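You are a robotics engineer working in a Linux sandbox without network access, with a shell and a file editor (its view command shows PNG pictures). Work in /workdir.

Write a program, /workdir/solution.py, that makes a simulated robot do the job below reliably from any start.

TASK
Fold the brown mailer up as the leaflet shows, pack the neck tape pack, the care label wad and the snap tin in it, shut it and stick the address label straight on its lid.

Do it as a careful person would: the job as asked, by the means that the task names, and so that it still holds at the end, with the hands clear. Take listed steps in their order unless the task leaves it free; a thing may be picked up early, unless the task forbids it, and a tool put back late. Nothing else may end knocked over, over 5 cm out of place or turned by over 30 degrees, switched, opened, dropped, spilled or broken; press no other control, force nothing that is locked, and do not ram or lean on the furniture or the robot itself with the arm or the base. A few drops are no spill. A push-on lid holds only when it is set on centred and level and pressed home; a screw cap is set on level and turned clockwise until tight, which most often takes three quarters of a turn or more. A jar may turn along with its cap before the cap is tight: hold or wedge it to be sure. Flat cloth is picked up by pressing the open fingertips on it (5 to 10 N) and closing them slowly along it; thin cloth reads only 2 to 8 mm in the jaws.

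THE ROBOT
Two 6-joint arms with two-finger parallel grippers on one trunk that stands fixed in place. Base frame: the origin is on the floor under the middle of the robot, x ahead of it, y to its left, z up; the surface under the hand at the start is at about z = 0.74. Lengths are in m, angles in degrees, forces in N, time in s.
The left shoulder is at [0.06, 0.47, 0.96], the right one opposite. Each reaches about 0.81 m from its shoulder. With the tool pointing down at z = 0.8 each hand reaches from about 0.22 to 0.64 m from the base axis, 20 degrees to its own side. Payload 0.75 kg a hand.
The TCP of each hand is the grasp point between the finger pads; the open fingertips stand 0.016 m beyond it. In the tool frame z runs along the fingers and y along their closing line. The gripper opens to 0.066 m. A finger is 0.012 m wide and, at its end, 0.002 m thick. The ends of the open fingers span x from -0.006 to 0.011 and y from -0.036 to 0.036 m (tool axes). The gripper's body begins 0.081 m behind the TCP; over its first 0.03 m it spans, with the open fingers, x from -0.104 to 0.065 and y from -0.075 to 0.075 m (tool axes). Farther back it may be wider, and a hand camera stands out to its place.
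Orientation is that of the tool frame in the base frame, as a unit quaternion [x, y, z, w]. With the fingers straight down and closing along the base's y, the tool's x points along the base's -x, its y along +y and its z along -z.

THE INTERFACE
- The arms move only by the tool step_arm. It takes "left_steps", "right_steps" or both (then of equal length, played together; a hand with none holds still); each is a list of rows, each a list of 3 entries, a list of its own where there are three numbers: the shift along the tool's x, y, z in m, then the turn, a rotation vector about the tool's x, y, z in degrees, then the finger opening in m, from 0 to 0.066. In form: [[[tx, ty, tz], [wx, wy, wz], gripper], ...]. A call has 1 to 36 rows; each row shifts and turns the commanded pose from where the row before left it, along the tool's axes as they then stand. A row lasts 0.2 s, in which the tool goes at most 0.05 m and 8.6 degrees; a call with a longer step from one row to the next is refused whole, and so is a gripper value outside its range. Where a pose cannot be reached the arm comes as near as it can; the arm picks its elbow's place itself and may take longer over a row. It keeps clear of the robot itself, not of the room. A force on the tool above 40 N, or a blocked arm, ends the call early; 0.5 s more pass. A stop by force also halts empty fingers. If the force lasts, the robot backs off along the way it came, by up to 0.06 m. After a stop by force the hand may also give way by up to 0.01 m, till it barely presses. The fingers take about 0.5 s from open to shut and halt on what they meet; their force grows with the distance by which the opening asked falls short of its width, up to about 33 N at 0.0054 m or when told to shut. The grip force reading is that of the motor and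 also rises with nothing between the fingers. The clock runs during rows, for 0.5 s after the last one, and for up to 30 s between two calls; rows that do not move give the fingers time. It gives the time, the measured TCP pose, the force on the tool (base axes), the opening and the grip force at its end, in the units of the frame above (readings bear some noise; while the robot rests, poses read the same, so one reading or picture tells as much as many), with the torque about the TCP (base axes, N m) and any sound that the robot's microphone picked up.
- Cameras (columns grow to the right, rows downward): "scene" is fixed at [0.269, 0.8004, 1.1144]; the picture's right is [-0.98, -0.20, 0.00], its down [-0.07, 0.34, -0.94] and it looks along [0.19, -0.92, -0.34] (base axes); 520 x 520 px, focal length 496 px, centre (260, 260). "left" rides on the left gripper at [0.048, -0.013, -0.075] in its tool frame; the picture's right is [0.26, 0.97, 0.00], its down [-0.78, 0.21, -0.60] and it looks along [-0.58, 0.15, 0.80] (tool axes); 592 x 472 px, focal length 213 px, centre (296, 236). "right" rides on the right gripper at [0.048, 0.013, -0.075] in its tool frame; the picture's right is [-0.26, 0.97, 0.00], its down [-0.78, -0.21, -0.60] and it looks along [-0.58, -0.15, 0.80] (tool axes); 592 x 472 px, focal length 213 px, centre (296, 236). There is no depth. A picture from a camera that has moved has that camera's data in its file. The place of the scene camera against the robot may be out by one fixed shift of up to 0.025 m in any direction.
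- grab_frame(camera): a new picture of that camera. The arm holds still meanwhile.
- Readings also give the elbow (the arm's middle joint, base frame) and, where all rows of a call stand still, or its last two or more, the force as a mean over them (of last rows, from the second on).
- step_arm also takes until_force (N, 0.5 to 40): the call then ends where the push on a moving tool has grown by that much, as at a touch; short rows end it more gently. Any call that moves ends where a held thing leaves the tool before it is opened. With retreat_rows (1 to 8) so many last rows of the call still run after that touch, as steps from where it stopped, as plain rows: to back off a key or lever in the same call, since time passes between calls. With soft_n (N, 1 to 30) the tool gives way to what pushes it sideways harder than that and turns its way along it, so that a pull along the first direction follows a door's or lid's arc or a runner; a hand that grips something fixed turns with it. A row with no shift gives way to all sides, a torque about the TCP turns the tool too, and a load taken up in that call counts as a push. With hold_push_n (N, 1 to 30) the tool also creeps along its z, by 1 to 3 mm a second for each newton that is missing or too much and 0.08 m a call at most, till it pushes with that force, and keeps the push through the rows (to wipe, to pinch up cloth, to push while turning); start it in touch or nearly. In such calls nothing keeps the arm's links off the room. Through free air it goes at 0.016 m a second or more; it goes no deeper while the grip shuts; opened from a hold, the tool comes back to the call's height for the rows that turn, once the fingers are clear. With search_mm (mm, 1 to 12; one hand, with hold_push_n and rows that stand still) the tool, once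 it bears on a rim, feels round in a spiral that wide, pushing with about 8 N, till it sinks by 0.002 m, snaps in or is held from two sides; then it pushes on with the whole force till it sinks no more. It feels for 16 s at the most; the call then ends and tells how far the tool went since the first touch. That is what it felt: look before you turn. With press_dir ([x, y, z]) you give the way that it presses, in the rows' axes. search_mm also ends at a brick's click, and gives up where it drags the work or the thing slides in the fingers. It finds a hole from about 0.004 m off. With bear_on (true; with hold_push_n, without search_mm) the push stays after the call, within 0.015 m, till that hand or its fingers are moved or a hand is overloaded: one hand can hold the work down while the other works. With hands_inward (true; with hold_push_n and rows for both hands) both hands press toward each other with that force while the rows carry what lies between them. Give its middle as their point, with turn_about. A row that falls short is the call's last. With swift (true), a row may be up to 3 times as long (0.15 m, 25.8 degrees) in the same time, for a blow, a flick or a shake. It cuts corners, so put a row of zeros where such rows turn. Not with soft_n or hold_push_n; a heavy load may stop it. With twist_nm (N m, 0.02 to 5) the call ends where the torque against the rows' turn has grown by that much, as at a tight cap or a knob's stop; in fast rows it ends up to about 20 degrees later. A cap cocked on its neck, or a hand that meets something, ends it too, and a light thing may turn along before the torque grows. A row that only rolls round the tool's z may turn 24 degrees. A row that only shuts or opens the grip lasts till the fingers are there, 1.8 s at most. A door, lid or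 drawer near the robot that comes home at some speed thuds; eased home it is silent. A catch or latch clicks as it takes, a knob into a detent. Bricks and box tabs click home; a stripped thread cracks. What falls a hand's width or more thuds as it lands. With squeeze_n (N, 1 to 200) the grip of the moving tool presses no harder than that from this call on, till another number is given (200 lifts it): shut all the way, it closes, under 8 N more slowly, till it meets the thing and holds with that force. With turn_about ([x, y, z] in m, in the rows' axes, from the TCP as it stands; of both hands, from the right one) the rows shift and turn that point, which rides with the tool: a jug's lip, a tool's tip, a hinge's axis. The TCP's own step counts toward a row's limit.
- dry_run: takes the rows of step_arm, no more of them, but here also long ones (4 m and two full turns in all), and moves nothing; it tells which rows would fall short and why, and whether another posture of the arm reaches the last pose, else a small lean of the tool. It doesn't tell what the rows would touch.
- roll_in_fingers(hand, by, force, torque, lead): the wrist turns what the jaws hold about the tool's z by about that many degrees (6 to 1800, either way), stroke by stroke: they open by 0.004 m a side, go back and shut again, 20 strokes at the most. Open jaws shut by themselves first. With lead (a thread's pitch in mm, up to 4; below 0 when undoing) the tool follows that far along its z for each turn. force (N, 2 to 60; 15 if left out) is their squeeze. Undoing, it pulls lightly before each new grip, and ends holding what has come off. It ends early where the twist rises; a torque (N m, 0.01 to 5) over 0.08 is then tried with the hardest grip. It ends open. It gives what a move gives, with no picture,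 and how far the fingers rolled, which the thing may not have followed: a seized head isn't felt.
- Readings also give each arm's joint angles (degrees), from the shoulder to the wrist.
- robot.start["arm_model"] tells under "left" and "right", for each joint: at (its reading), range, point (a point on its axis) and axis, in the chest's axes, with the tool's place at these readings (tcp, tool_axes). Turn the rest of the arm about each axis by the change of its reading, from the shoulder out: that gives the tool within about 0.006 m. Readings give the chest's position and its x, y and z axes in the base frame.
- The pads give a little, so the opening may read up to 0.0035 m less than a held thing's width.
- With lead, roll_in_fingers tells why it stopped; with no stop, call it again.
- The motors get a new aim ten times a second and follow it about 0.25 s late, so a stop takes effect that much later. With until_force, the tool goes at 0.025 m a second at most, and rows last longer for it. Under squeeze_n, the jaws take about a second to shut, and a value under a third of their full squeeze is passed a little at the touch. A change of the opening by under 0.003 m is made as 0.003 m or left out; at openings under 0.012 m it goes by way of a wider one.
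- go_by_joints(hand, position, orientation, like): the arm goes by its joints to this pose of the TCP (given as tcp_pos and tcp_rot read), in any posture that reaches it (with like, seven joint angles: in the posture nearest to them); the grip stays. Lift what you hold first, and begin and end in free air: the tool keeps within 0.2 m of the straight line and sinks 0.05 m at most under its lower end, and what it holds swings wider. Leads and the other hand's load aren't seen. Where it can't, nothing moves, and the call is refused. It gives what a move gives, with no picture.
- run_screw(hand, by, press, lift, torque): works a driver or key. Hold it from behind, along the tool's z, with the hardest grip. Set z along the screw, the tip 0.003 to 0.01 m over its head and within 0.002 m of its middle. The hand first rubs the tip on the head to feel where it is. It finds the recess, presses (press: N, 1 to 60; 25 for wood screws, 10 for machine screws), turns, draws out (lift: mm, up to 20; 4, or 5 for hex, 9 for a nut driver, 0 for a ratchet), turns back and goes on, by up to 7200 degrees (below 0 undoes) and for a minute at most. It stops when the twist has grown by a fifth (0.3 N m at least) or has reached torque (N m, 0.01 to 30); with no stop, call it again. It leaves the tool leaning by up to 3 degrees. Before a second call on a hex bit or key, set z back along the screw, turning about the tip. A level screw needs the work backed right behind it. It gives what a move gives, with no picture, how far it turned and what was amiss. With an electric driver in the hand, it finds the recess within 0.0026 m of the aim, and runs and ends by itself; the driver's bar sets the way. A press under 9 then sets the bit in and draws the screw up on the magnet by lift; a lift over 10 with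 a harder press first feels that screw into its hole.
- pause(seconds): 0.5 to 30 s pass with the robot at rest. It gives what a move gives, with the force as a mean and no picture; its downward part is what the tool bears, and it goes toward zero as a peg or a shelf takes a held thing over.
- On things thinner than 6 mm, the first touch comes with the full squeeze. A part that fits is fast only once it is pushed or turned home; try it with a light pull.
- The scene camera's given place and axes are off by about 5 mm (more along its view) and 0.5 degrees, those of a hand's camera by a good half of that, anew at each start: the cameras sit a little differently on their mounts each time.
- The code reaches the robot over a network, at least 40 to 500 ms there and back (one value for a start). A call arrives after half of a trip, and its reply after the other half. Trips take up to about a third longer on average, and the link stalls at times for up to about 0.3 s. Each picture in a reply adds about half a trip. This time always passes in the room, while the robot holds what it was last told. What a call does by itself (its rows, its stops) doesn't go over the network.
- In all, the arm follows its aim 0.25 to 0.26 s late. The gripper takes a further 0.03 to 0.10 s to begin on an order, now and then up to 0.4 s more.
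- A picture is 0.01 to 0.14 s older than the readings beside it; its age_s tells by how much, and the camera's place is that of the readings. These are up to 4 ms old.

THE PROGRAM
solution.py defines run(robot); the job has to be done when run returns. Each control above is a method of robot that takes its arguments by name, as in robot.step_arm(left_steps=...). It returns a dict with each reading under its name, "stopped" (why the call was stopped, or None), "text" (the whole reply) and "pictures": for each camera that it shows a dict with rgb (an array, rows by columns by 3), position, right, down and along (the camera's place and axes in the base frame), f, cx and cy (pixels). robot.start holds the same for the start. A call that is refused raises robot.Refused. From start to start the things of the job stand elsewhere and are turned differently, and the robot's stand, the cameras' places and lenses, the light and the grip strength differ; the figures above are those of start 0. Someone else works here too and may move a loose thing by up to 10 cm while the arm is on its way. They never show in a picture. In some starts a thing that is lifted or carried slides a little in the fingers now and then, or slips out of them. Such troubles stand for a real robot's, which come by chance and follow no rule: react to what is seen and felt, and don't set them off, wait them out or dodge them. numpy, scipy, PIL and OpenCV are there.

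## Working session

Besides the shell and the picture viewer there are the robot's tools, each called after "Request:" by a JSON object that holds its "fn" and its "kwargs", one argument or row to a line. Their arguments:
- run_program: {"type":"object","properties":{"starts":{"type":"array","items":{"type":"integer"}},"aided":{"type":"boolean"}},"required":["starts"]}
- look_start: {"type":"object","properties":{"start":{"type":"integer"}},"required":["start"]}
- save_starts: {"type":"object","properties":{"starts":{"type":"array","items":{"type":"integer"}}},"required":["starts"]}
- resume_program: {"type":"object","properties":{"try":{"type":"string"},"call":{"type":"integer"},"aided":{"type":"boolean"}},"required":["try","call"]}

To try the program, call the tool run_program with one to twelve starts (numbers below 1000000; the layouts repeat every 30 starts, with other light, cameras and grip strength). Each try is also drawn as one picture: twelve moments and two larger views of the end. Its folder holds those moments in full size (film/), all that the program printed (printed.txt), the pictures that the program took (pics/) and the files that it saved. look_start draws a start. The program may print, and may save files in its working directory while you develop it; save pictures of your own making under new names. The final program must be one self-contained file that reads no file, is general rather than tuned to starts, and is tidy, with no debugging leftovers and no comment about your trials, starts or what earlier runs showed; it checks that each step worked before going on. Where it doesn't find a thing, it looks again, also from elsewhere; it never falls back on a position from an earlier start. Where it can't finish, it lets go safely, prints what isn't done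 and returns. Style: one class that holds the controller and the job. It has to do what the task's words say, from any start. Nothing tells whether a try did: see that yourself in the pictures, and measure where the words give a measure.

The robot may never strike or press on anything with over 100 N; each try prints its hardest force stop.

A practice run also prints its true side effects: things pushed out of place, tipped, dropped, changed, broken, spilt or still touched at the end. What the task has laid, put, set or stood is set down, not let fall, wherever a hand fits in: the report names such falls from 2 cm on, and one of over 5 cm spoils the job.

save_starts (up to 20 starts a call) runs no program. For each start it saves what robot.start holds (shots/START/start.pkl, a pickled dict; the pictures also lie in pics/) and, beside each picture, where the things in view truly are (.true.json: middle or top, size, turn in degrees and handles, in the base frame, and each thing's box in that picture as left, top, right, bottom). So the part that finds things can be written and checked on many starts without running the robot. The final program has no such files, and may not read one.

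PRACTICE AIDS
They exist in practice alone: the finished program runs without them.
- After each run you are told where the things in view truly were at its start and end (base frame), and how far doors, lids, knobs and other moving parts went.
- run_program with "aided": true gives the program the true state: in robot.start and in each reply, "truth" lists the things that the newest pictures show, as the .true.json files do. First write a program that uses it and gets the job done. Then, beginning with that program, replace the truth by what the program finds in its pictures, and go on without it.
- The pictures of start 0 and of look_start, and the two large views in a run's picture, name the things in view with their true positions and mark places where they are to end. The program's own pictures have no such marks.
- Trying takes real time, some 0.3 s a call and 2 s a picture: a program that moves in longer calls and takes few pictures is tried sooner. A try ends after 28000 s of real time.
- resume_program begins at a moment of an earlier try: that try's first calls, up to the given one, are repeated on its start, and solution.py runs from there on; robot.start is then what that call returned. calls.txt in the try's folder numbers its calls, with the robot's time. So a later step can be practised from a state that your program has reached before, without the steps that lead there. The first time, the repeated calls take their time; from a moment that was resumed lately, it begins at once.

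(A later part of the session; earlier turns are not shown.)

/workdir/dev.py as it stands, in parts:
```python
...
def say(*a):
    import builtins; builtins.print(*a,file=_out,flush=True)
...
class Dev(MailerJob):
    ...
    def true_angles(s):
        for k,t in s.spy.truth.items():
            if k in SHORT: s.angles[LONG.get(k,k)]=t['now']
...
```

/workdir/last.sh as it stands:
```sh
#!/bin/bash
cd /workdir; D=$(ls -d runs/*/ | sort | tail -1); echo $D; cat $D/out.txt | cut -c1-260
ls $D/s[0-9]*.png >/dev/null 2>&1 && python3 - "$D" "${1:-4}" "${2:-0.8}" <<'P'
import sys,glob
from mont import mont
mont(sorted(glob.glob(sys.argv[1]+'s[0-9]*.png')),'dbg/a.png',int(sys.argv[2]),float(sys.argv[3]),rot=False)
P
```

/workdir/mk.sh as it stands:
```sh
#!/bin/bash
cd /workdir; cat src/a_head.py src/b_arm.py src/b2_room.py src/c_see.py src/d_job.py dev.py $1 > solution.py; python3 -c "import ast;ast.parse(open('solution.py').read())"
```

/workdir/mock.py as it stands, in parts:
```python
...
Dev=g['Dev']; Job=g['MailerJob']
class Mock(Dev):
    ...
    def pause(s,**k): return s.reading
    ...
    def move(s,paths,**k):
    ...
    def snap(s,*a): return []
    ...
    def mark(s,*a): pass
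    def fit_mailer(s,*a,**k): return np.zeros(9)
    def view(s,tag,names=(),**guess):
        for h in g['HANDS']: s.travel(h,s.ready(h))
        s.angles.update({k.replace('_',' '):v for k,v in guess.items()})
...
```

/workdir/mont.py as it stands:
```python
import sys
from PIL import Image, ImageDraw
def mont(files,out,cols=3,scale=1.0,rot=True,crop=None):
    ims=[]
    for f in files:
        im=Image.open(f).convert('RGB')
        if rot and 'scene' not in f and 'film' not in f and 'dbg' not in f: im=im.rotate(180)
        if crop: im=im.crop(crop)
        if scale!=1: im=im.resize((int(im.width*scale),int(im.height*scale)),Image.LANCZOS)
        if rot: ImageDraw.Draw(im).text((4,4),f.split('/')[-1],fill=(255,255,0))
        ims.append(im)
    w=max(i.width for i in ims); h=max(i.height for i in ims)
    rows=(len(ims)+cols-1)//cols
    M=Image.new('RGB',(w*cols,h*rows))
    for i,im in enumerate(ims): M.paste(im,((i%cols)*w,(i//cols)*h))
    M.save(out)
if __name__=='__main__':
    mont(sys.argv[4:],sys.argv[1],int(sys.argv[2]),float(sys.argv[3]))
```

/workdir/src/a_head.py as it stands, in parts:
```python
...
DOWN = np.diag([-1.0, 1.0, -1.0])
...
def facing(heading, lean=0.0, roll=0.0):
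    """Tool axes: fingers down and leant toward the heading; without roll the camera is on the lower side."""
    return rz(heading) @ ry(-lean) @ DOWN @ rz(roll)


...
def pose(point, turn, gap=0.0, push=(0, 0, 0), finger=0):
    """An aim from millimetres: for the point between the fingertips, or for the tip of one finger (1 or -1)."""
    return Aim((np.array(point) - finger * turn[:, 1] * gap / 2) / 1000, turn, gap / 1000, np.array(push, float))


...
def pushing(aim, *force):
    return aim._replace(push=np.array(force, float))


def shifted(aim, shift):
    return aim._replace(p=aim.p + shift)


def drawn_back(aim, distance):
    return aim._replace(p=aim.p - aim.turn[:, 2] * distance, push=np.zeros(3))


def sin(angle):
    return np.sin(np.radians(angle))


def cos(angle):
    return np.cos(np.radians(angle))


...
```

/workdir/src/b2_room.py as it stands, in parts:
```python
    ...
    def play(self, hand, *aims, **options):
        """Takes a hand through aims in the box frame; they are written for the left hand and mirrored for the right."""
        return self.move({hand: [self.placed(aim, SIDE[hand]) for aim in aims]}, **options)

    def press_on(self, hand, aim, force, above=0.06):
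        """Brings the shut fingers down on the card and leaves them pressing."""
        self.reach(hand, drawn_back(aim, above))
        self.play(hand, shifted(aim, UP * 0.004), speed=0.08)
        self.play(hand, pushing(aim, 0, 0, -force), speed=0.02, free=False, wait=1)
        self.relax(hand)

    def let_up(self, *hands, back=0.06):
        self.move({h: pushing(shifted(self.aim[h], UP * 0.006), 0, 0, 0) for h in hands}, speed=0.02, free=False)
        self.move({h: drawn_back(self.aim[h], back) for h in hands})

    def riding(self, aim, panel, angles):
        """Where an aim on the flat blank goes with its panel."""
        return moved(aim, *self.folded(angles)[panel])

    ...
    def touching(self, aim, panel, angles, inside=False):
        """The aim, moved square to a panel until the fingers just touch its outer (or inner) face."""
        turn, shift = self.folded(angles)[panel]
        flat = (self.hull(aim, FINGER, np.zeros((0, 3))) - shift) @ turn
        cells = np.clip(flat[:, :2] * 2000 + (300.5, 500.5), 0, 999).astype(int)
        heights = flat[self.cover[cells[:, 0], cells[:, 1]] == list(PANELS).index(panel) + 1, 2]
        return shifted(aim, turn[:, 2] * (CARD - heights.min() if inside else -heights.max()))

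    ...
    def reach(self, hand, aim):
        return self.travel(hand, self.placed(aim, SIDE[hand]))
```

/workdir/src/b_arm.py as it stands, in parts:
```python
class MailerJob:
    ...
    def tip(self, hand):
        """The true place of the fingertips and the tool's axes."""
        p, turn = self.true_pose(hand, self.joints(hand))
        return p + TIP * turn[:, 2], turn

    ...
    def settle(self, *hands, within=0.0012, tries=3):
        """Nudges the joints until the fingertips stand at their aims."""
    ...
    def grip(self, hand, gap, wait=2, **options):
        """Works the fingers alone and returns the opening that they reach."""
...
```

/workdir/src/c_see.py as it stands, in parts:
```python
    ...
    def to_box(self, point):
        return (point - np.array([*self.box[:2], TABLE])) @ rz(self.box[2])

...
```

```bash
cd /workdir && grep -n "230\|223.5" e1[2-7].py | head; cat > e24.py <<'E'
def run(robot):
    j=Dev(robot,'/workdir/runs/040_start5/front3.pkl'); j.box=np.array([0.4205,0.052,8.7]); j.angles.update(back=64,lid=0,front=83); j.angles['left wing']=16
    L,R='left','right'
    hold=pose((-15,20,4),facing(-90,20,0),55)
    j.press_on(R,hold,15)
    j.box=np.array([0.335,0.04,0]); j.play(R,pushing(hold,0,0,-15),speed=0.04,free=False,wait=2); j.let_up(R)
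    j.view('dragged',('front','back','lid')); j.mark('dragged')
    j.press_on(R,pose((-15,70,4),facing(-90,28,0),55),15)
    def ear(wall,e,r=42,w=20):
        s=1 if wall=='back' else -1; name=f'left {wall} ear'
        A={**j.angles,name:e,wall:max(j.angles[wall],min(75,64+e/3))}
        return j.touching(pose(j.riding(pose((s*(56.6+w),90+r,0),DOWN),name,A).p*1000,facing(np.interp(e,(0,60,140),(-105,-95,-80)) if s>0 else -95,42,-80 if s>0 else -95)),name,A)
    for wall in ('back','front'):
        s=1 if wall=='back' else -1
        a=shifted(ear(wall,0),(s*0.008,0,0))
        j.reach(L,drawn_back(a,0.06)); j.play(L,a,speed=0.06); j.snap('start',L)
        j.play(L,*[ear(wall,e) for e in (0,15,30,45)],speed=0.05,free=False); j.snap('45',R)
        j.play(L,*[ear(wall,e) for e in (60,75,90)],speed=0.05,free=False); j.snap('90',R)
        j.play(L,*[ear(wall,e) for e in (105,120,135,145)],speed=0.05,free=False); j.reading=j.robot.pause(seconds=8); j.snap('145',R)
        j.play(L,*[ear(wall,e) for e in (130,110,90,70)],speed=0.06); j.move({L:drawn_back(j.aim[L],0.07)}); j.snap('rest',R)
        j.angles[f'left {wall} ear']=80
    j.mark('ears')
E
./mk.sh e24.py && python3 mock.py e24.py; cat e16.py | head -30
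```

```text
  line 16 left obst=5
  line 17 left obst=5
  line 16 left plinth=6
mock ok
def run(robot):
    j=Dev(robot,'/workdir/runs/028_start5/drag.pkl'); j.angles.update(back=43,lid=0)
    j.down({'right':Aim(j.B(30,-15,4),j.F('right',90,30,-180),0)},20); j.relax('right')
    V=45; D=6
    for lean,H,over in ((10,4,2),(0,5,2),(10,8,2),(18,5,4)):
        say('variant',lean,H)
        R=rz(j.box[2])@ry(-lean)@DOWN@rz(90); w0=1
        def go(pts,gap=0.04,**k): return j.fgo('left',pts,R,gap,-1,**k)
        go([(-125,V,60)]); j.fit_mailer([j.look('left')]); say(j.box*(1000,1000,1))
        go([(-124,V,w0+5)]); j.settle('left')
        go([(-124,V,w0),(-124,V,w0,None,(0,0,-D))],speed=0.02,free=False,wait=1); w0=j.fin[2]
        go([(-118.5,V,w0,None,(H,0,-D))],speed=0.02,free=False,wait=1)
        def arc(a,h=0,d=0,r=50): return (-56.6-r*np.cos(np.radians(a)),V,w0+r*np.sin(np.radians(a)),None,h*np.array([np.cos(np.radians(a)),0,-np.sin(np.radians(a))])-(0,0,d))
        go([arc(0,H,0,61),arc(15,H,0,62-over),arc(30,H*.7,0,60-over),arc(45,0,0,54)],speed=0.1,free=False); j.snap('f45','left')
        if j.spy.truth['front wall']['now']>20: break
    else: return
    def test(top,wait=0,gap=0.066):
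        a0=j.spy.truth['front wall']['now']
        go([arc(a) for a in np.linspace(min(a0,top),top,6)],gap,speed=0.08,wait=1); j.look('left'); j.tell(f'at {top}')
        if wait: j.robot.pause(seconds=wait)
        go([arc(a) for a in np.linspace(top,top*0.3,6)],gap,speed=0.08,wait=3); j.look('left'); j.tell(f'   rest')
    test(60,0,0.04); test(60,20,0.04); test(80,0,0.04)
    j.off('right'); j.down({'right':Aim(j.B(0,-170,4),j.F('right',80,20,-90),0)},10); j.relax('right'); j.mark('f85')
    test(100); test(120); test(120); test(120,20); test(140); j.snap('140','left','scene'); test(160); test(170); j.snap('170','left','scene')
    j.robot.pause(seconds=30); j.snap('wait','left'); j.mark('f170')
```

Request:
{"fn": "resume_program", "kwargs": {
  "try": "040_start5",
  "call": 188,
  "aided": true
}}

```text
start 5: the program ran to its end; ended at 387 s after 41 calls; force stops 0; side effects: tp box is still touched; picture: runs/042_start5/film.png
truly, at the start (base frame, m): brown mailer middle [0.35, 0.013, 0.741], turned -90.0 degrees; neck tape pack middle [0.432, 0.344, 0.756], turned 131.0 degrees; brown mailer inside top [0.354, 0.013, 0.743], turned -90.0 degrees; care label wad middle [0.531, 0.441, 0.757], turned 138.0 degrees; snap tin middle [0.48, 0.397, 0.757], turned 134.0 degrees; address label middle [0.355, -0.283, 0.816], turned -94.0 degrees; brown mailer front wall middle [0.263, 0.013, 0.741], turned to 0.0 degrees (shut 90.0, open 0.0); brown mailer right front ear middle [0.263, -0.102, 0.741], turned to -0.0 degrees (shut 90.0, open 0.0); trim board middle [0.481, 0.392, 0.744], turned 134.0 degrees; brown mailer right outer wall middle [0.35, -0.112, 0.741], turned to -0.0 degrees (shut 90.0, open 0.0); brown mailer left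 front ear middle [0.264, 0.128, 0.741], turned to -0.0 degrees (shut 90.0, open 0.0); brown mailer right wall top middle [0.35, -0.147, 0.741], turned to 0.0 degrees (shut 90.0, open 0.0); brown mailer back wall middle [0.439, 0.013, 0.741], turned to -0.0 degrees (shut 90.0, open 0.0); brown mailer left outer wall middle [0.351, 0.138, 0.741], turned to -0.0 degrees (shut 90.0, open 0.0); brown mailer right back ear middle [0.437, -0.102, 0.741], turned to 0.0 degrees (shut 90.0, open 0.0); brown mailer right inner wall middle [0.35, -0.181, 0.741], turned to 0.0 degrees (shut 90.0, open 0.0)
truly, at the end (base frame, m): brown mailer middle [0.347, 0.043, 0.741], turned -93.0 degrees; neck tape pack middle [0.432, 0.344, 0.756], turned 131.0 degrees; brown mailer inside top [0.351, 0.043, 0.743], turned -93.0 degrees; address label middle [0.355, -0.283, 0.816], turned -94.0 degrees; brown mailer right outer wall middle [0.341, -0.082, 0.742], turned to 0.0 degrees (shut 90.0, open 0.0); brown mailer right front ear middle [0.276, -0.068, 0.77], turned to -1.4 degrees (shut 90.0, open 0.0); brown mailer right wall top middle [0.339, -0.116, 0.742], turned to 0.0 degrees (shut 90.0, open 0.0); brown mailer right back ear middle [0.412, -0.075, 0.768], turned to -0.8 degrees (shut 90.0, open 0.0); brown mailer left wall top middle [0.355, 0.203, 0.742], turned to -0.1 degrees (shut 90.0, open 0.0); brown mailer front wall middle [0.282, 0.046, 0.771], turned to 73.6 degrees (shut 90.0, open 0.0); brown mailer left front ear middle [0.311, 0.138, 0.777], turned to 84.3 degrees (shut 90.0, open 0.0); brown mailer left inner wall middle [0.357, 0.237, 0.742], turned to 0.2 degrees (shut 90.0, open 0.0); brown mailer left outer wall middle [0.354, 0.168, 0.742], turned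 to 0.0 degrees (shut 90.0, open 0.0); brown mailer left back ear middle [0.4, 0.134, 0.78], turned to 82.4 degrees (shut 90.0, open 0.0); brown mailer back wall middle [0.418, 0.04, 0.77], turned to 62.4 degrees (shut 90.0, open 0.0); brown mailer right inner wall middle [0.337, -0.151, 0.742], turned to -0.0 degrees (shut 90.0, open 0.0)
truly, parts that move: brown mailer front wall turns from 90 (shut) to 0 (open) degrees: 0 at the start, 0 to 141.2 on the way, 73.6 at the end; brown mailer right front ear turns from 90 (shut) to 0 (open) degrees: -0 at the start, -7.2 to -0 on the way, -1.4 at the end; brown mailer right outer wall turns from 90 (shut) to 0 (open) degrees: -0 at the start, -0 to -0 on the way, 0 at the end; brown mailer left front ear turns from 90 (shut) to 0 (open) degrees: -0 at the start, -7.2 to 142.4 on the way, 84.3 at the end; brown mailer right wall top turns from 90 (shut) to 0 (open) degrees: 0 at the start, 0 to 0 on the way, 0 at the end; brown mailer back wall turns from 90 (shut) to 0 (open) degrees: -0 at the start, -0 to 70.8 on the way, 62.4 at the end; brown mailer left outer wall turns from 90 (shut) to 0 (open) degrees: -0 at the start, -0 to 0.2 on the way, 0 at the end; brown mailer right back ear turns from 90 (shut) to 0 (open) degrees: 0 at the start, -0.9 to 0 on the way, -0.8 at the end
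```

```bash
cd /workdir && ./last.sh 4 0.7
```

```text
runs/042_start5/
[199] dragged box [0.347, 0.043, 0.741] -3 t0 F=66? B=63? lfe=-1 lbe=-1? rfe=-1 rbe=-1? lw=16 | l[-19.3 192.1 169.3] F[ 6 -2 -1] r[ -18.4 -189.8  171.6] F[6 6 0]
   fit [350.2  44.4  -2.9] {'front': 66.1, 'back': 63.5, 'lid': -0.8, 'left wing': 16.0} [0.2 0.4 0.6]
MARK dragged call 199 t 331.7
[206] start box [0.348, 0.044, 0.741] -3 t0 F=66 B=63? lfe=-1? lbe=-1 rfe=-1 rbe=-1 lw=16 | l[ 92.6 131.6   9.4] F[-7  4  4] r[-12.2 -68.8   9.4] F[ 7  7 16]
[208] 45 box [0.348, 0.044, 0.741] -3 t0 F=66 B=71 lfe=-1 lbe=43 rfe=-1 rbe=-1 lw=16 | l[ 40.7 126.   25.6] F[ 9 -1 -4] r[-12.3 -69.1   9.2] F[ 8  6 16]
[210] 90 box [0.348, 0.044, 0.741] -3 t0 F=66 B=70 lfe=-1 lbe=90 rfe=-1 rbe=-1 lw=16 | l[21.3 93.4 31.7] F[ 6 -1 -5] r[-12.7 -68.9   9.2] F[ 6  6 16]
[213] 145 box [0.348, 0.044, 0.741] -3 t0 F=66 B=59 lfe=-1 lbe=140 rfe=-1 rbe=-1 lw=34 | l[38.9 58.9 31.3] F[-2  5  5] r[-12.5 -69.5   9.3] F[ 3  5 17]
[216] rest box [0.348, 0.043, 0.741] -3 t0 F=66 B=62 lfe=-1? lbe=82 rfe=-1 rbe=-1 lw=21 | l[ 28.2 154.6  81.7] F[ 6 -3 -5] r[-12.9 -69.3   9.3] F[ 4  3 17]
[219] start box [0.348, 0.043, 0.741] -3 t0 F=66 B=62 lfe=-1 lbe=82? rfe=-1 rbe=-1 lw=21? | l[-103.   129.7    7.2] F[-4  3  4] r[-12.9 -69.4   9.3] F[ 4  6 16]
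[221] 45 box [0.348, 0.043, 0.741] -3 t0 F=78 B=62 lfe=41 lbe=82 rfe=-2 rbe=-1 lw=21? | l[-39.8 124.7  25.5] F[-7  3  3] r[-12.9 -69.4   9.3] F[ 4  4 16]
[223] 90 box [0.348, 0.043, 0.741] -3 t0 F=78 B=62 lfe=88 lbe=82 rfe=-2 rbe=-1 lw=21? | l[-20.4  93.7  30.3] F[-6  5  3] r[-12.9 -69.5   9.3] F[ 4  4 16]
[226] 145 box [0.347, 0.043, 0.741] -3 t0 F=74 B=62 lfe=142 lbe=82 rfe=-1 rbe=-1 lw=21? | l[-29.1  60.6  27.7] F[-2  2  2] r[-13.  -69.5   9.3] F[ 4  4 17]
[229] rest box [0.347, 0.043, 0.741] -3 t0 F=74 B=62 lfe=84 lbe=82 rfe=-1 rbe=-1 lw=21? | l[-21.6 155.   80.7] F[ 6 -3 -5] r[-13.  -69.6   9.3] F[ 3  3 16]
MARK ears call 229 t 387.1
```

View /workdir/dbg/a.png

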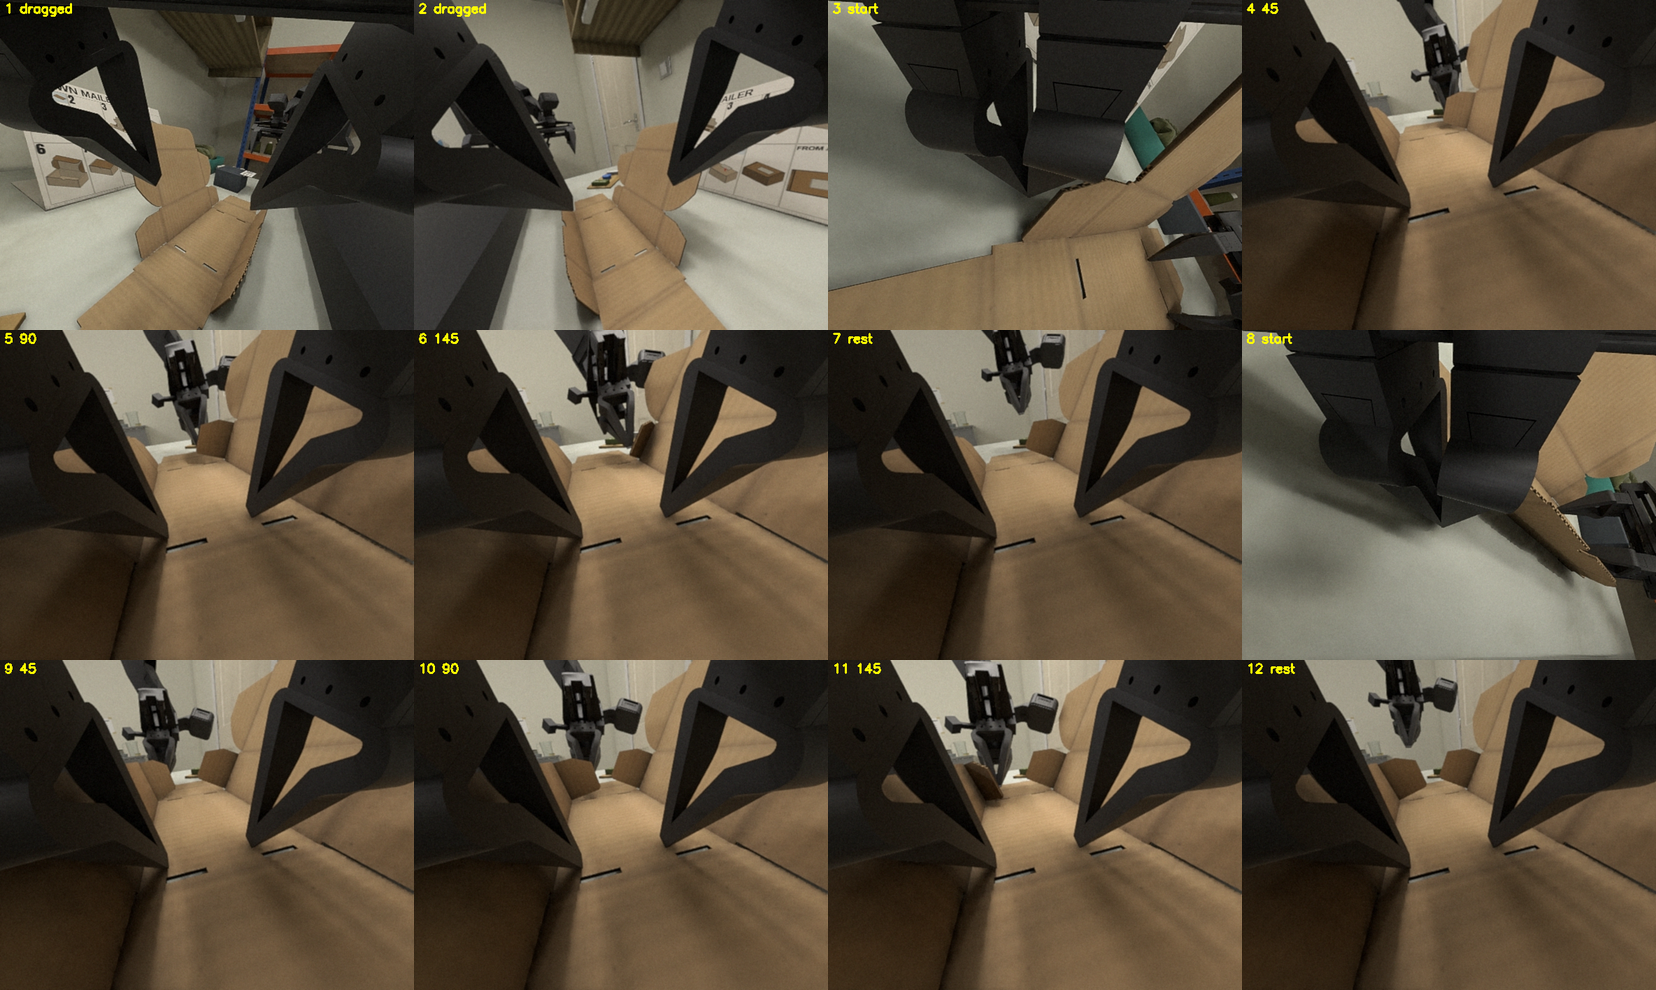

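```bash
cd /workdir && cat e20.py | tail -12; cat > e25.py <<'E'
def run(robot):
    j=Dev(robot,'/workdir/runs/042_start5/ears.pkl'); j.true_angles()
    L,R='left','right'
    T=facing(-90,14,-90); D,H=8,7
    def at(v,w,push=(0,0,0),turn=T,gap=40): return pose((0,v,w),turn,gap,push,finger=1)
    j.reach(L,at(232,45)); v=j.snap('hover',L); say(j.box*(1000,1000,1)); j.fit_mailer(v); say(j.box*(1000,1000,1))
    j.play(L,at(230,7),speed=0.06); j.settle(L)
    j.play(L,at(230,2),at(230,2,(0,0,-D)),speed=0.02,free=False,wait=1)
    t,Rr=j.tip(L); w0=(j.to_box(t+Rr[:,1]*0.02)*1000)[2]; say('w0',w0)
    j.play(L,at(223.5,w0,(0,-H,-D)),speed=0.02,free=False,wait=1)
    def arc(a,h,d=0,r=63.5): return at(160+r*cos(a),w0+r*sin(a),(0,-h*cos(a),-h*sin(a)-d))
    j.play(L,arc(0,H,D*.6),arc(0,H,D*.3),arc(0,H),arc(3,H),*[arc(a,H) for a in (10,20,30)],speed=0.05,free=False); j.snap('30',L)
    j.play(L,*[arc(a,H*0.7) for a in (40,50,60)],speed=0.05,free=False); j.snap('60',L)
    j.play(L,arc(55,0,0,85),speed=0.05,free=False,wait=1); j.snap('off',L,R); j.true_angles(); j.mark('pried')
    def grasp(o,t,gap=0,d=44,skew=0):
        A={'left outer':o,'left top':t/2,'left inner':t/2}
        return j.riding(pose((0,163.2+d,1.5),facing(-90,90,-90),gap),'left inner',A)
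    F=facing(-90,40,-90)
    j.play(L,at(250,40,turn=F),at(245,6,turn=F),speed=0.08); j.play(L,at(208,8,turn=F),speed=0.05); j.snap('under',L)
    j.play(L,at(200,20,turn=F),at(192,35,turn=F),speed=0.05); j.snap('lifted',L)
    j.play(L,grasp(0,52,40),speed=0.05); say('gap',j.grip(L,0)); j.snap('pinch',L)
    j.play(L,grasp(15,45),grasp(30,40),grasp(45,35),speed=0.06,free=False); j.snap('45',R)
    j.play(L,grasp(60,30),grasp(75,25),speed=0.06,free=False); j.snap('75',R)
    j.play(L,grasp(90,20),speed=0.06,free=False,wait=2); j.snap('90',R,'scene'); j.mark('raised')
    j.play(L,grasp(75,25),grasp(60,28),speed=0.06,free=False); j.grip(L,0.05); j.move({L:drawn_back(j.aim[L],0.06)}); j.snap('rest',L,R); j.mark('rest')
E
./mk.sh e25.py && python3 mock.py e25.py
```

```text
    j.angles.update(floor=0,lift=0,front=55,back=75); j.angles['left wing']=16
    j.view('front',('front','back','lid')); j.mark('front')
    j.press_on(L,pose((-15,165,4),facing(-90,15,0),60),14)
    def push(b): return j.touching(pose(j.riding(pose((-104,12,0),DOWN),'front',{'front':b}).p*1000,facing(-15,10,-15),60),'front',{'front':b})
    b0=j.angles['front']-8
    j.reach(R,shifted(push(b0),UP*0.04+(-0.003,0,0))); j.play(R,push(b0),speed=0.05)
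    for top in (155,165,175):
        j.play(R,*[push(b) for b in np.linspace(b0+10,top,8)],speed=0.06,wait=1,free=False); j.snap(f'at{top}',R)
        b0=70; j.play(R,*[push(b) for b in np.linspace(top,b0,6)],speed=0.08,wait=2); j.snap('rest',R)
        if j.spy.truth['front wall']['now']>87: break
    j.move({R:shifted(j.aim[R],UP*0.06)}); j.let_up(L)
    j.view('front2',('front','back','lid'),front=88); j.mark('front2')
  line 19 left obst=8
  line 19 left obst=14
  line 24 left other=10
  line 25 left other=24
mock ok
```

```bash
cd /workdir && sed -i 's/grasp(60,30),grasp(75,25)/grasp(60,28),grasp(75,20)/; s/grasp(90,20)/grasp(90,10)/; s/grasp(75,25),grasp(60,28)/grasp(75,20),grasp(60,28)/' e25.py && ./mk.sh e25.py && python3 mock.py e25.py
```

```text
  line 19 left obst=8
  line 19 left obst=14
mock ok
```

Request:
{"fn": "resume_program", "kwargs": {
  "try": "042_start5",
  "call": 229,
  "aided": true
}}

```text
start 5: the program ran to its end; ended at 424 s after 33 calls; force stops 0; side effects: tp box is still touched; picture: runs/043_start5/film.png
truly, at the start (base frame, m): brown mailer middle [0.35, 0.013, 0.741], turned -90.0 degrees; neck tape pack middle [0.432, 0.344, 0.756], turned 131.0 degrees; brown mailer inside top [0.354, 0.013, 0.743], turned -90.0 degrees; care label wad middle [0.531, 0.441, 0.757], turned 138.0 degrees; snap tin middle [0.48, 0.397, 0.757], turned 134.0 degrees; address label middle [0.355, -0.283, 0.816], turned -94.0 degrees; brown mailer front wall middle [0.263, 0.013, 0.741], turned to 0.0 degrees (shut 90.0, open 0.0); brown mailer right front ear middle [0.263, -0.102, 0.741], turned to -0.0 degrees (shut 90.0, open 0.0); trim board middle [0.481, 0.392, 0.744], turned 134.0 degrees; brown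 mailer right outer wall middle [0.35, -0.112, 0.741], turned to -0.0 degrees (shut 90.0, open 0.0); brown mailer left front ear middle [0.264, 0.128, 0.741], turned to -0.0 degrees (shut 90.0, open 0.0); brown mailer right wall top middle [0.35, -0.147, 0.741], turned to 0.0 degrees (shut 90.0, open 0.0); brown mailer back wall middle [0.439, 0.013, 0.741], turned to -0.0 degrees (shut 90.0, open 0.0); brown mailer left outer wall middle [0.351, 0.138, 0.741], turned to -0.0 degrees (shut 90.0, open 0.0); brown mailer right back ear middle [0.437, -0.102, 0.741], turned to 0.0 degrees (shut 90.0, open 0.0); brown mailer right inner wall middle [0.35, -0.181, 0.741], turned to 0.0 degrees (shut 90.0, open 0.0)
truly, at the end (base frame, m): brown mailer middle [0.346, 0.043, 0.741], turned -92.0 degrees; neck tape pack middle [0.432, 0.344, 0.756], turned 131.0 degrees; brown mailer inside top [0.35, 0.043, 0.743], turned -92.0 degrees; address label middle [0.355, -0.283, 0.816], turned -94.0 degrees; brown mailer right outer wall middle [0.341, -0.082, 0.742], turned to 0.6 degrees (shut 90.0, open 0.0); brown mailer right front ear middle [0.275, -0.069, 0.77], turned to -1.4 degrees (shut 90.0, open 0.0); brown mailer right wall top middle [0.339, -0.117, 0.742], turned to 0.0 degrees (shut 90.0, open 0.0); brown mailer right back ear middle [0.412, -0.075, 0.768], turned to -0.8 degrees (shut 90.0, open 0.0); brown mailer front wall middle [0.281, 0.046, 0.771], turned to 73.6 degrees (shut 90.0, open 0.0); brown mailer left inner wall middle [0.352, 0.198, 0.818], turned to 19.5 degrees (shut 90.0, open 0.0); brown mailer back wall middle [0.417, 0.04, 0.77], turned to 62.4 degrees (shut 90.0, open 0.0); brown mailer right inner wall middle [0.338, -0.151, 0.743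], turned to -0.0 degrees (shut 90.0, open 0.0); brown mailer left lid wing middle [0.453, 0.142, 0.85], turned to 21.1 degrees (shut 90.0, open 0.0); brown mailer left wall top middle [0.352, 0.185, 0.787], turned to 5.7 degrees (shut 90.0, open 0.0); brown mailer right lid wing middle [0.452, -0.067, 0.847], turned to 0.0 degrees (shut 90.0, open 0.0); brown mailer left back ear middle [0.398, 0.134, 0.78], turned to 82.4 degrees (shut 90.0, open 0.0)
truly, parts that move: brown mailer front wall turns from 90 (shut) to 0 (open) degrees: 0 at the start, 0 to 82.8 on the way, 73.6 at the end; brown mailer right front ear turns from 90 (shut) to 0 (open) degrees: -0 at the start, -2.2 to -0 on the way, -1.4 at the end; brown mailer right outer wall turns from 90 (shut) to 0 (open) degrees: -0 at the start, -0 to 1.7 on the way, 0.6 at the end; brown mailer left front ear turns from 90 (shut) to 0 (open) degrees: -0 at the start, -0.9 to 142.4 on the way, 84.3 at the end; brown mailer right wall top turns from 90 (shut) to 0 (open) degrees: 0 at the start, 0 to 0 on the way, 0 at the end; brown mailer back wall turns from 90 (shut) to 0 (open) degrees: -0 at the start, -0 to 63.6 on the way, 62.4 at the end; brown mailer left outer wall turns from 90 (shut) to 0 (open) degrees: -0 at the start, -0 to 87.3 on the way, 49.1 at the end; brown mailer right back ear turns from 90 (shut) to 0 (open) degrees: 0 at the start, -0.8 to 0 on the way, -0.8 at the end
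```

```bash
cd /workdir && ./last.sh 4 0.7
```

```text
runs/043_start5/
[231] hover box [0.347, 0.043, 0.741] -3 t0 F=74 B=62 lfe=84 lbe=82 rfe=-1 rbe=-1 lw=21? | l[  1.8 212.9  49.9] F[-4  2 -1] r[-13.  -69.6   9.3] F[ 3  3 16]
[350.2  44.4  -2.9]
[350.4  44.1  -2.8]
w0 1.4814473277857676
[237] 30 box [0.347, 0.043, 0.741] -3 t0 F=74 B=62 lfe=84 lbe=82 rfe=-1 rbe=-1 lt=15 li=15 lw=21? | l[ -0.3 195.5  38.4] F[-2  9 -3] r[-13.3 -70.1   9. ] F[ 3  2 18]
[239] 60 box [0.347, 0.043, 0.741] -3 t0 F=74 B=62 lfe=84 lbe=82 rfe=-1 rbe=-1 lt=16 li=44 lw=21? | l[ -0.1 173.3  61.4] F[-4  7  1] r[-13.3 -70.1   9. ] F[ 2  2 17]
[242] off box [0.347, 0.043, 0.741] -3 t0 F=74 B=62 lfe=84 lbe=82 rfe=-1 rbe=-1 lt=3 li=18 lw=21? | l[ -0.  189.5  76.4] F[ 6 -4 -4] r[-13.4 -70.1   9. ] F[ 3  3 17]
MARK pried call 242 t 402.3
[245] under box [0.347, 0.043, 0.741] -3 t0 F=74 B=62 lfe=84? lbe=82? rfe=-1 rbe=-1 lt=3 li=18 lw=21? | l[  1.1 192.9  21.4] F[-5  3  4] r[-13.4 -70.1   9. ] F[ 2  2 17]
[247] lifted box [0.347, 0.043, 0.741] -3 t0 F=74 B=62? lfe=84 lbe=82 rfe=-1 rbe=-1 lo=7 lt=8 li=25 lw=21? | l[  0.6 177.4  47.7] F[ 0  0 -6] r[-13.4 -70.1   9. ] F[ 2  1 18]
gap 0.0024
[250] pinch box [0.347, 0.043, 0.741] -3 t0 F=74 B=62 lfe=84 lbe=82? rfe=-1 rbe=-1 lo=5 lt=10 li=33 lw=21? | l[  1.2 188.8  38.1] F[ 1 -6  2] r[-13.4 -70.    9.1] F[ 3  2 16]
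[252] 45 box [0.346, 0.043, 0.744] -2 t2 F=74 B=62? lfe=84 lbe=82 rfe=-1 rbe=-1 lo=42 lt=10 li=26 ro=2 lw=21? | l[ -1.2 149.7  95.3] F[-7  6 -1] r[-14.  -69.7   9.7] F[ 2  1 19]
[254] 75 box [0.346, 0.043, 0.744] -2 t1 F=74 B=62? lfe=84 lbe=82 rfe=-1 rbe=-1 lo=72 lt=6 li=17 ro=1 lw=21? | l[ -0.9 108.5 113.1] F[-4  8 -2] r[-14.1 -69.7   9.6] F[ 2  1 18]
[257] 90 box [0.346, 0.043, 0.743] -3 t1 F=74 B=62 lfe=89 lbe=88 rfe=-1 rbe=-1 lo=87 lt=3 li=10 ro=1 lw=21 | l[ -0.6  86.8 114.1] F[-6 10 -2] r[-14.  -69.8   9.5] F[ 2  2 18]
MARK raised call 257 t 417.8
[262] rest box [0.346, 0.043, 0.741] -2 t0 F=74 B=62 lfe=84? lbe=82 rfe=-1 rbe=-1 lo=49? lt=6 li=20 lw=21 | l[  0.8 130.1 165.4] F[ 0  0 -4] r[-14.1 -69.8   9.4] F[ 1  2 18]
MARK rest call 262 t 423.1
```

View /workdir/dbg/a.png

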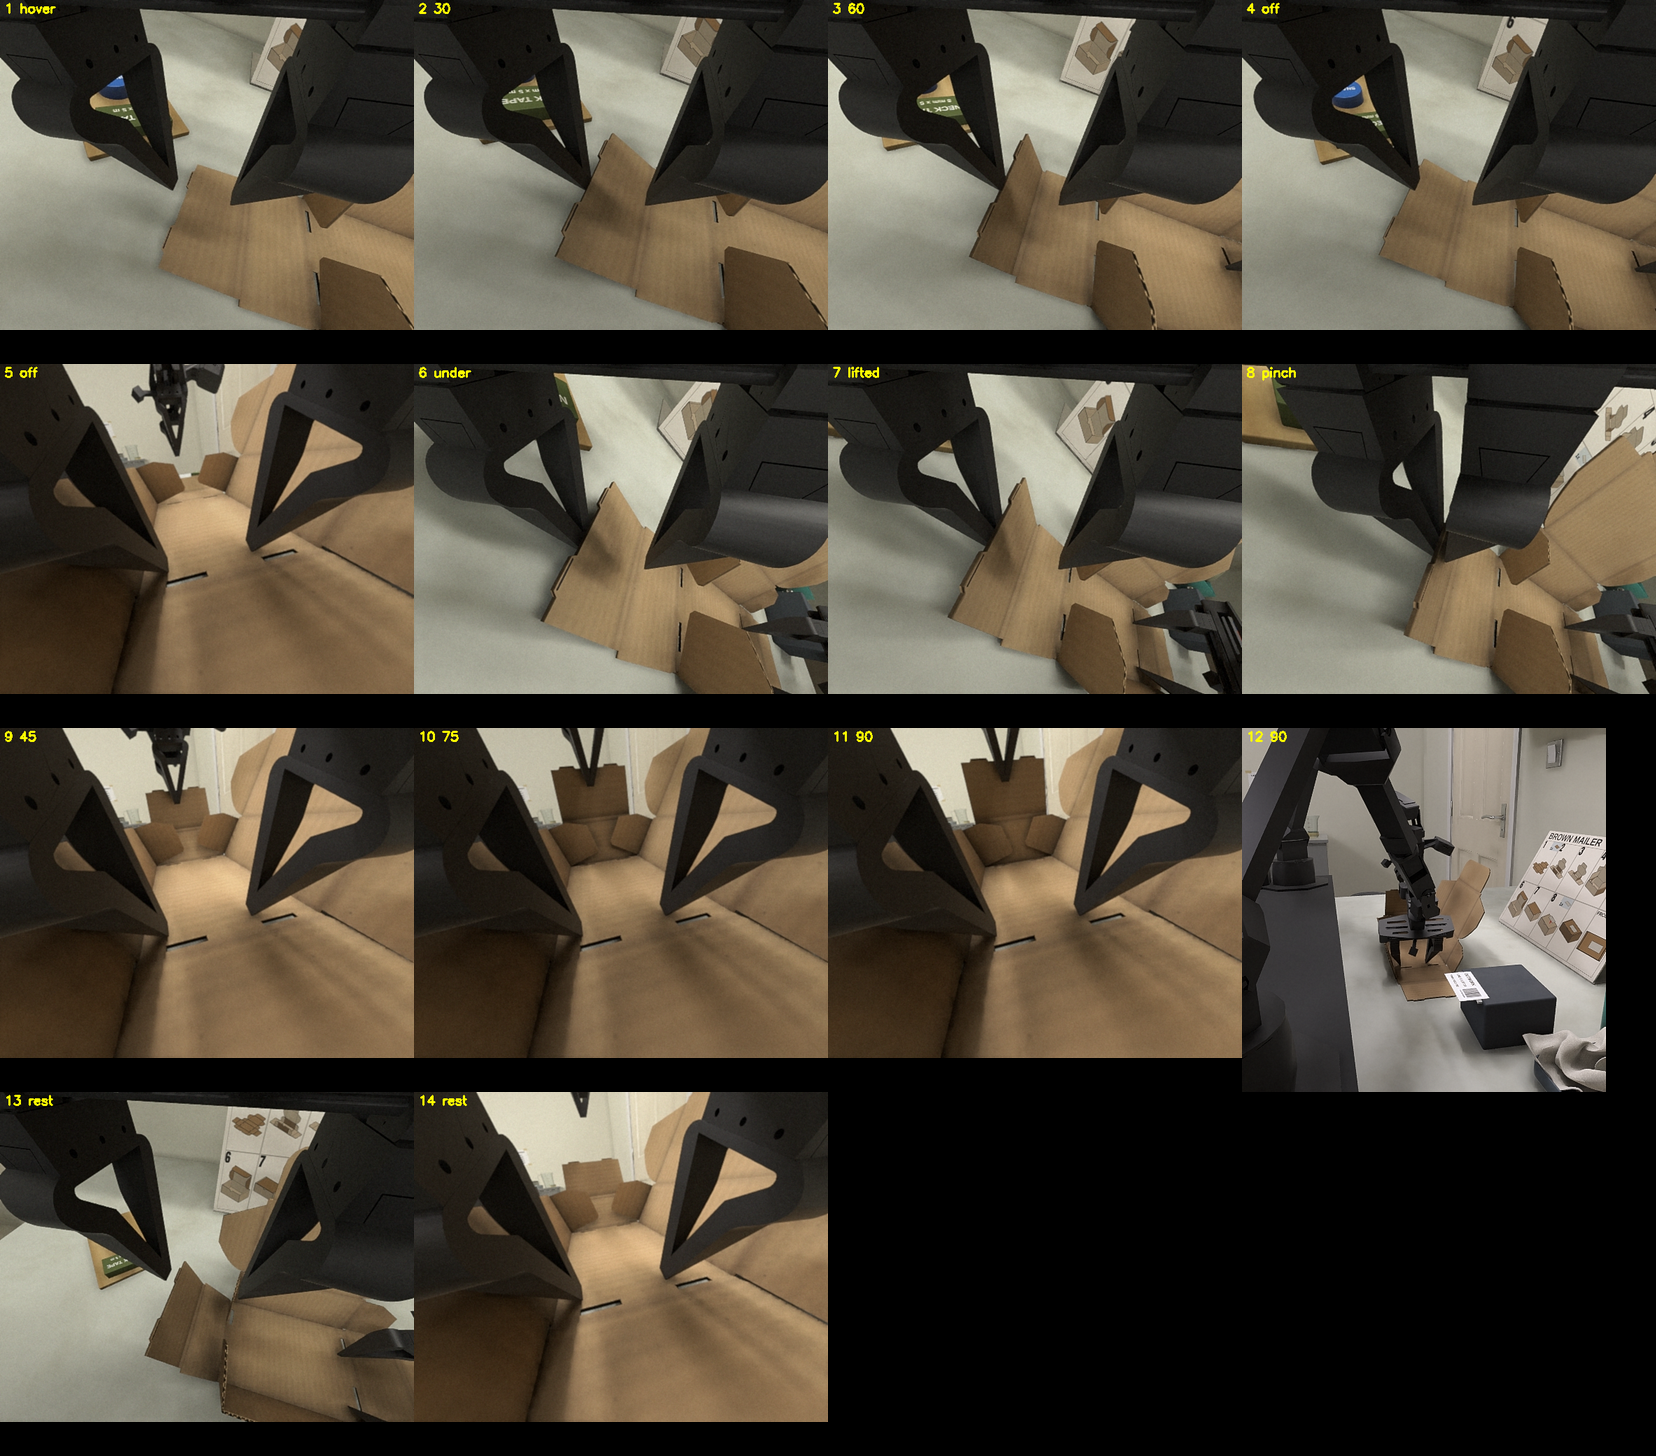

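```bash
cd /workdir && cat > e26.py <<'E'
def run(robot):
    j=Dev(robot,'/workdir/runs/043_start5/rest.pkl'); j.true_angles()
    L,R='left','right'
    def lead(v,w,lean,gap=66,push=(0,0,0)): return pose((0,v,w),facing(-90,lean,-90),gap,push,finger=-1)
    def roll(t,lean,d=38,out=96):
        v,w=86.3-d*sin(180-t)-1.5*cos(180-t),64.6-d*cos(180-t)+1.5*sin(180-t)
        return lead(v,w,lean,min(66,(out-v)/cos(lean)))
    j.play(L,lead(150,165,20),lead(172,135,30),lead(165,90,35),speed=0.1); j.snap('start',R)
    j.play(L,lead(135,96,35),lead(100,100,35),speed=0.06,free=False); j.snap('a',L)
    j.play(L,lead(69,86,35),speed=0.06,free=False); j.snap('b',L)
    j.play(L,lead(55,76,34),roll(90,33),speed=0.06,free=False); j.snap('90',L,R)
    j.play(L,roll(105,29),roll(120,25),speed=0.04,free=False); j.snap('120',R)
    j.play(L,roll(135,20),roll(150,14),speed=0.04,free=False); j.snap('150',R); j.mark('r150')
    j.play(L,roll(160,9),roll(170,4),speed=0.03,free=False,wait=2); j.snap('170',L,R); say(j.reading['left_finger_gap'])
    j.play(L,roll(180,0),speed=0.03,free=False,wait=2); j.snap('180',R); say(j.reading['left_finger_gap']); j.mark('r180')
    say(j.grip(L,0)); j.snap('shut',R); j.mark('shut')
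    say(j.grip(L,0.03)); j.snap('open',L,R)
E
./mk.sh e26.py && python3 mock.py e26.py
```

```text
mock ok
```

Request:
{"fn": "resume_program", "kwargs": {
  "try": "043_start5",
  "call": 262,
  "aided": true
}}

```text
start 5: the program ran to its end; ended at 431 s after 5 calls; force stops 1, the hardest at 44 N; side effects: tp box is still touched; tp box left roll is still touched; tp box left inner is still touched; picture: runs/044_start5/film.png
truly, at the start (base frame, m): brown mailer middle [0.35, 0.013, 0.741], turned -90.0 degrees; neck tape pack middle [0.432, 0.344, 0.756], turned 131.0 degrees; brown mailer inside top [0.354, 0.013, 0.743], turned -90.0 degrees; care label wad middle [0.531, 0.441, 0.757], turned 138.0 degrees; snap tin middle [0.48, 0.397, 0.757], turned 134.0 degrees; address label middle [0.355, -0.283, 0.816], turned -94.0 degrees; brown mailer front wall middle [0.263, 0.013, 0.741], turned to 0.0 degrees (shut 90.0, open 0.0); brown mailer right front ear middle [0.263, -0.102, 0.741], turned to -0.0 degrees (shut 90.0, open 0.0); trim board middle [0.481, 0.392, 0.744], turned 134.0 degrees; brown mailer right outer wall middle [0.35, -0.112, 0.741], turned to -0.0 degrees (shut 90.0, open 0.0); brown mailer left front ear middle [0.264, 0.128, 0.741], turned to -0.0 degrees (shut 90.0, open 0.0); brown mailer right wall top middle [0.35, -0.147, 0.741], turned to 0.0 degrees (shut 90.0, open 0.0); brown mailer back wall middle [0.439, 0.013, 0.741], turned to -0.0 degrees (shut 90.0, open 0.0); brown mailer left outer wall middle [0.351, 0.138, 0.741], turned to -0.0 degrees (shut 90.0, open 0.0); brown mailer right back ear middle [0.437, -0.102, 0.741], turned to 0.0 degrees (shut 90.0, open 0.0); brown mailer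 right inner wall middle [0.35, -0.181, 0.741], turned to 0.0 degrees (shut 90.0, open 0.0)
truly, at the end (base frame, m): brown mailer middle [0.348, 0.041, 0.741], turned -94.0 degrees; brown mailer inside top [0.352, 0.041, 0.743], turned -94.0 degrees; address label middle [0.355, -0.283, 0.816], turned -94.0 degrees; brown mailer left inner wall middle [0.356, 0.177, 0.829], turned to 28.8 degrees (shut 90.0, open 0.0); brown mailer left wall top middle [0.356, 0.173, 0.796], turned to 3.0 degrees (shut 90.0, open 0.0); brown mailer right outer wall middle [0.34, -0.084, 0.742], turned to 0.5 degrees (shut 90.0, open 0.0); brown mailer left outer wall middle [0.355, 0.153, 0.767], turned to 54.2 degrees (shut 90.0, open 0.0); brown mailer right front ear middle [0.275, -0.07, 0.77], turned to -1.4 degrees (shut 90.0, open 0.0); brown mailer left back ear middle [0.402, 0.131, 0.78], turned to 82.4 degrees (shut 90.0, open 0.0); brown mailer left front ear middle [0.312, 0.136, 0.777], turned to 84.3 degrees (shut 90.0, open 0.0); brown mailer right wall top middle [0.338, -0.119, 0.742], turned to 0.0 degrees (shut 90.0, open 0.0); brown mailer right back ear middle [0.411, -0.078, 0.768], turned to -0.8 degrees (shut 90.0, open 0.0); brown mailer front wall middle [0.282, 0.045, 0.771], turned to 73.6 degrees (shut 90.0, open 0.0); brown mailer left lid wing middle [0.457, 0.138, 0.85], turned to 21.1 degrees (shut 90.0, open 0.0); brown mailer back wall middle [0.419, 0.036, 0.77], turned to 62.4 degrees (shut 90.0, open 0.0); brown mailer right inner wall middle [0.336, -0.153, 0.742], turned to -0.0 degrees (shut 90.0, open 0.0)
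truly, parts that move: brown mailer front wall turns from 90 (shut) to 0 (open) degrees: 0 at the start, 0 to 73.6 on the way, 73.6 at the end; brown mailer right front ear turns from 90 (shut) to 0 (open) degrees: -0 at the start, -1.4 to -0 on the way, -1.4 at the end; brown mailer right outer wall turns from 90 (shut) to 0 (open) degrees: -0 at the start, -0 to 1.7 on the way, 0.5 at the end; brown mailer left front ear turns from 90 (shut) to 0 (open) degrees: -0 at the start, -0 to 88.6 on the way, 84.3 at the end; brown mailer right wall top turns from 90 (shut) to 0 (open) degrees: 0 at the start, 0 to 0 on the way, 0 at the end; brown mailer back wall turns from 90 (shut) to 0 (open) degrees: -0 at the start, -0 to 62.4 on the way, 62.4 at the end; brown mailer left outer wall turns from 90 (shut) to 0 (open) degrees: -0 at the start, -0 to 87.3 on the way, 54.2 at the end; brown mailer right back ear turns from 90 (shut) to 0 (open) degrees: 0 at the start, -0.8 to 0 on the way, -0.8 at the end
```

```bash
cd /workdir && ./last.sh 4 0.7
```

```text
runs/044_start5/
[264] start box [0.346, 0.043, 0.741] -2 t0 F=74 B=62 lfe=84 lbe=82 rfe=-1 rbe=-1 lo=23 lt=16 li=44 lw=21? | l[ -0.1 192.9  72.4] F[0 0 6] r[-14.2 -70.    9.4] F[ 2  2 18]
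[266] a box [0.346, 0.043, 0.741] -2 t0 F=74 B=62 lfe=84 lbe=82 rfe=-1 rbe=-1 lo=38 lt=4 li=29 lw=21 | l[ -0.1 127.5  79.6] F[-5  5  2] r[-14.2 -70.    9.4] F[ 2  0 18]
  STOP 267 step_arm stopped in row 3 (left hand): the force on the tool passed its limit at 44 N (the readings are from after the 
```

View /workdir/dbg/a.png

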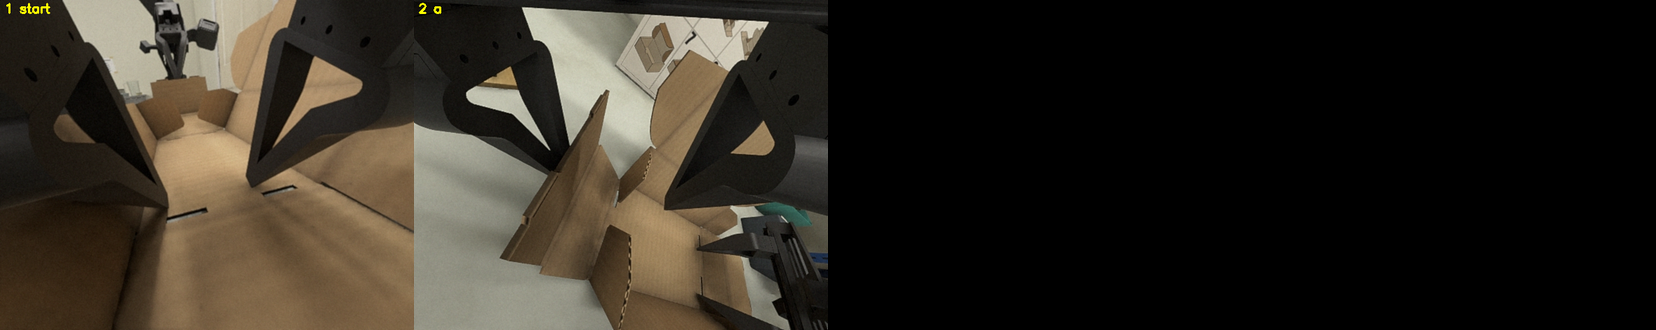

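```bash
cd /workdir && sed -i 's/j.play(L,lead(150,165,20),lead(172,135,30),lead(165,90,35),speed=0.1)/j.play(L,lead(150,170,20),lead(195,150,30),lead(190,88,35),lead(170,88,35),speed=0.1)/' e26.py && ./mk.sh e26.py && python3 mock.py e26.py
```

```text
mock ok
```

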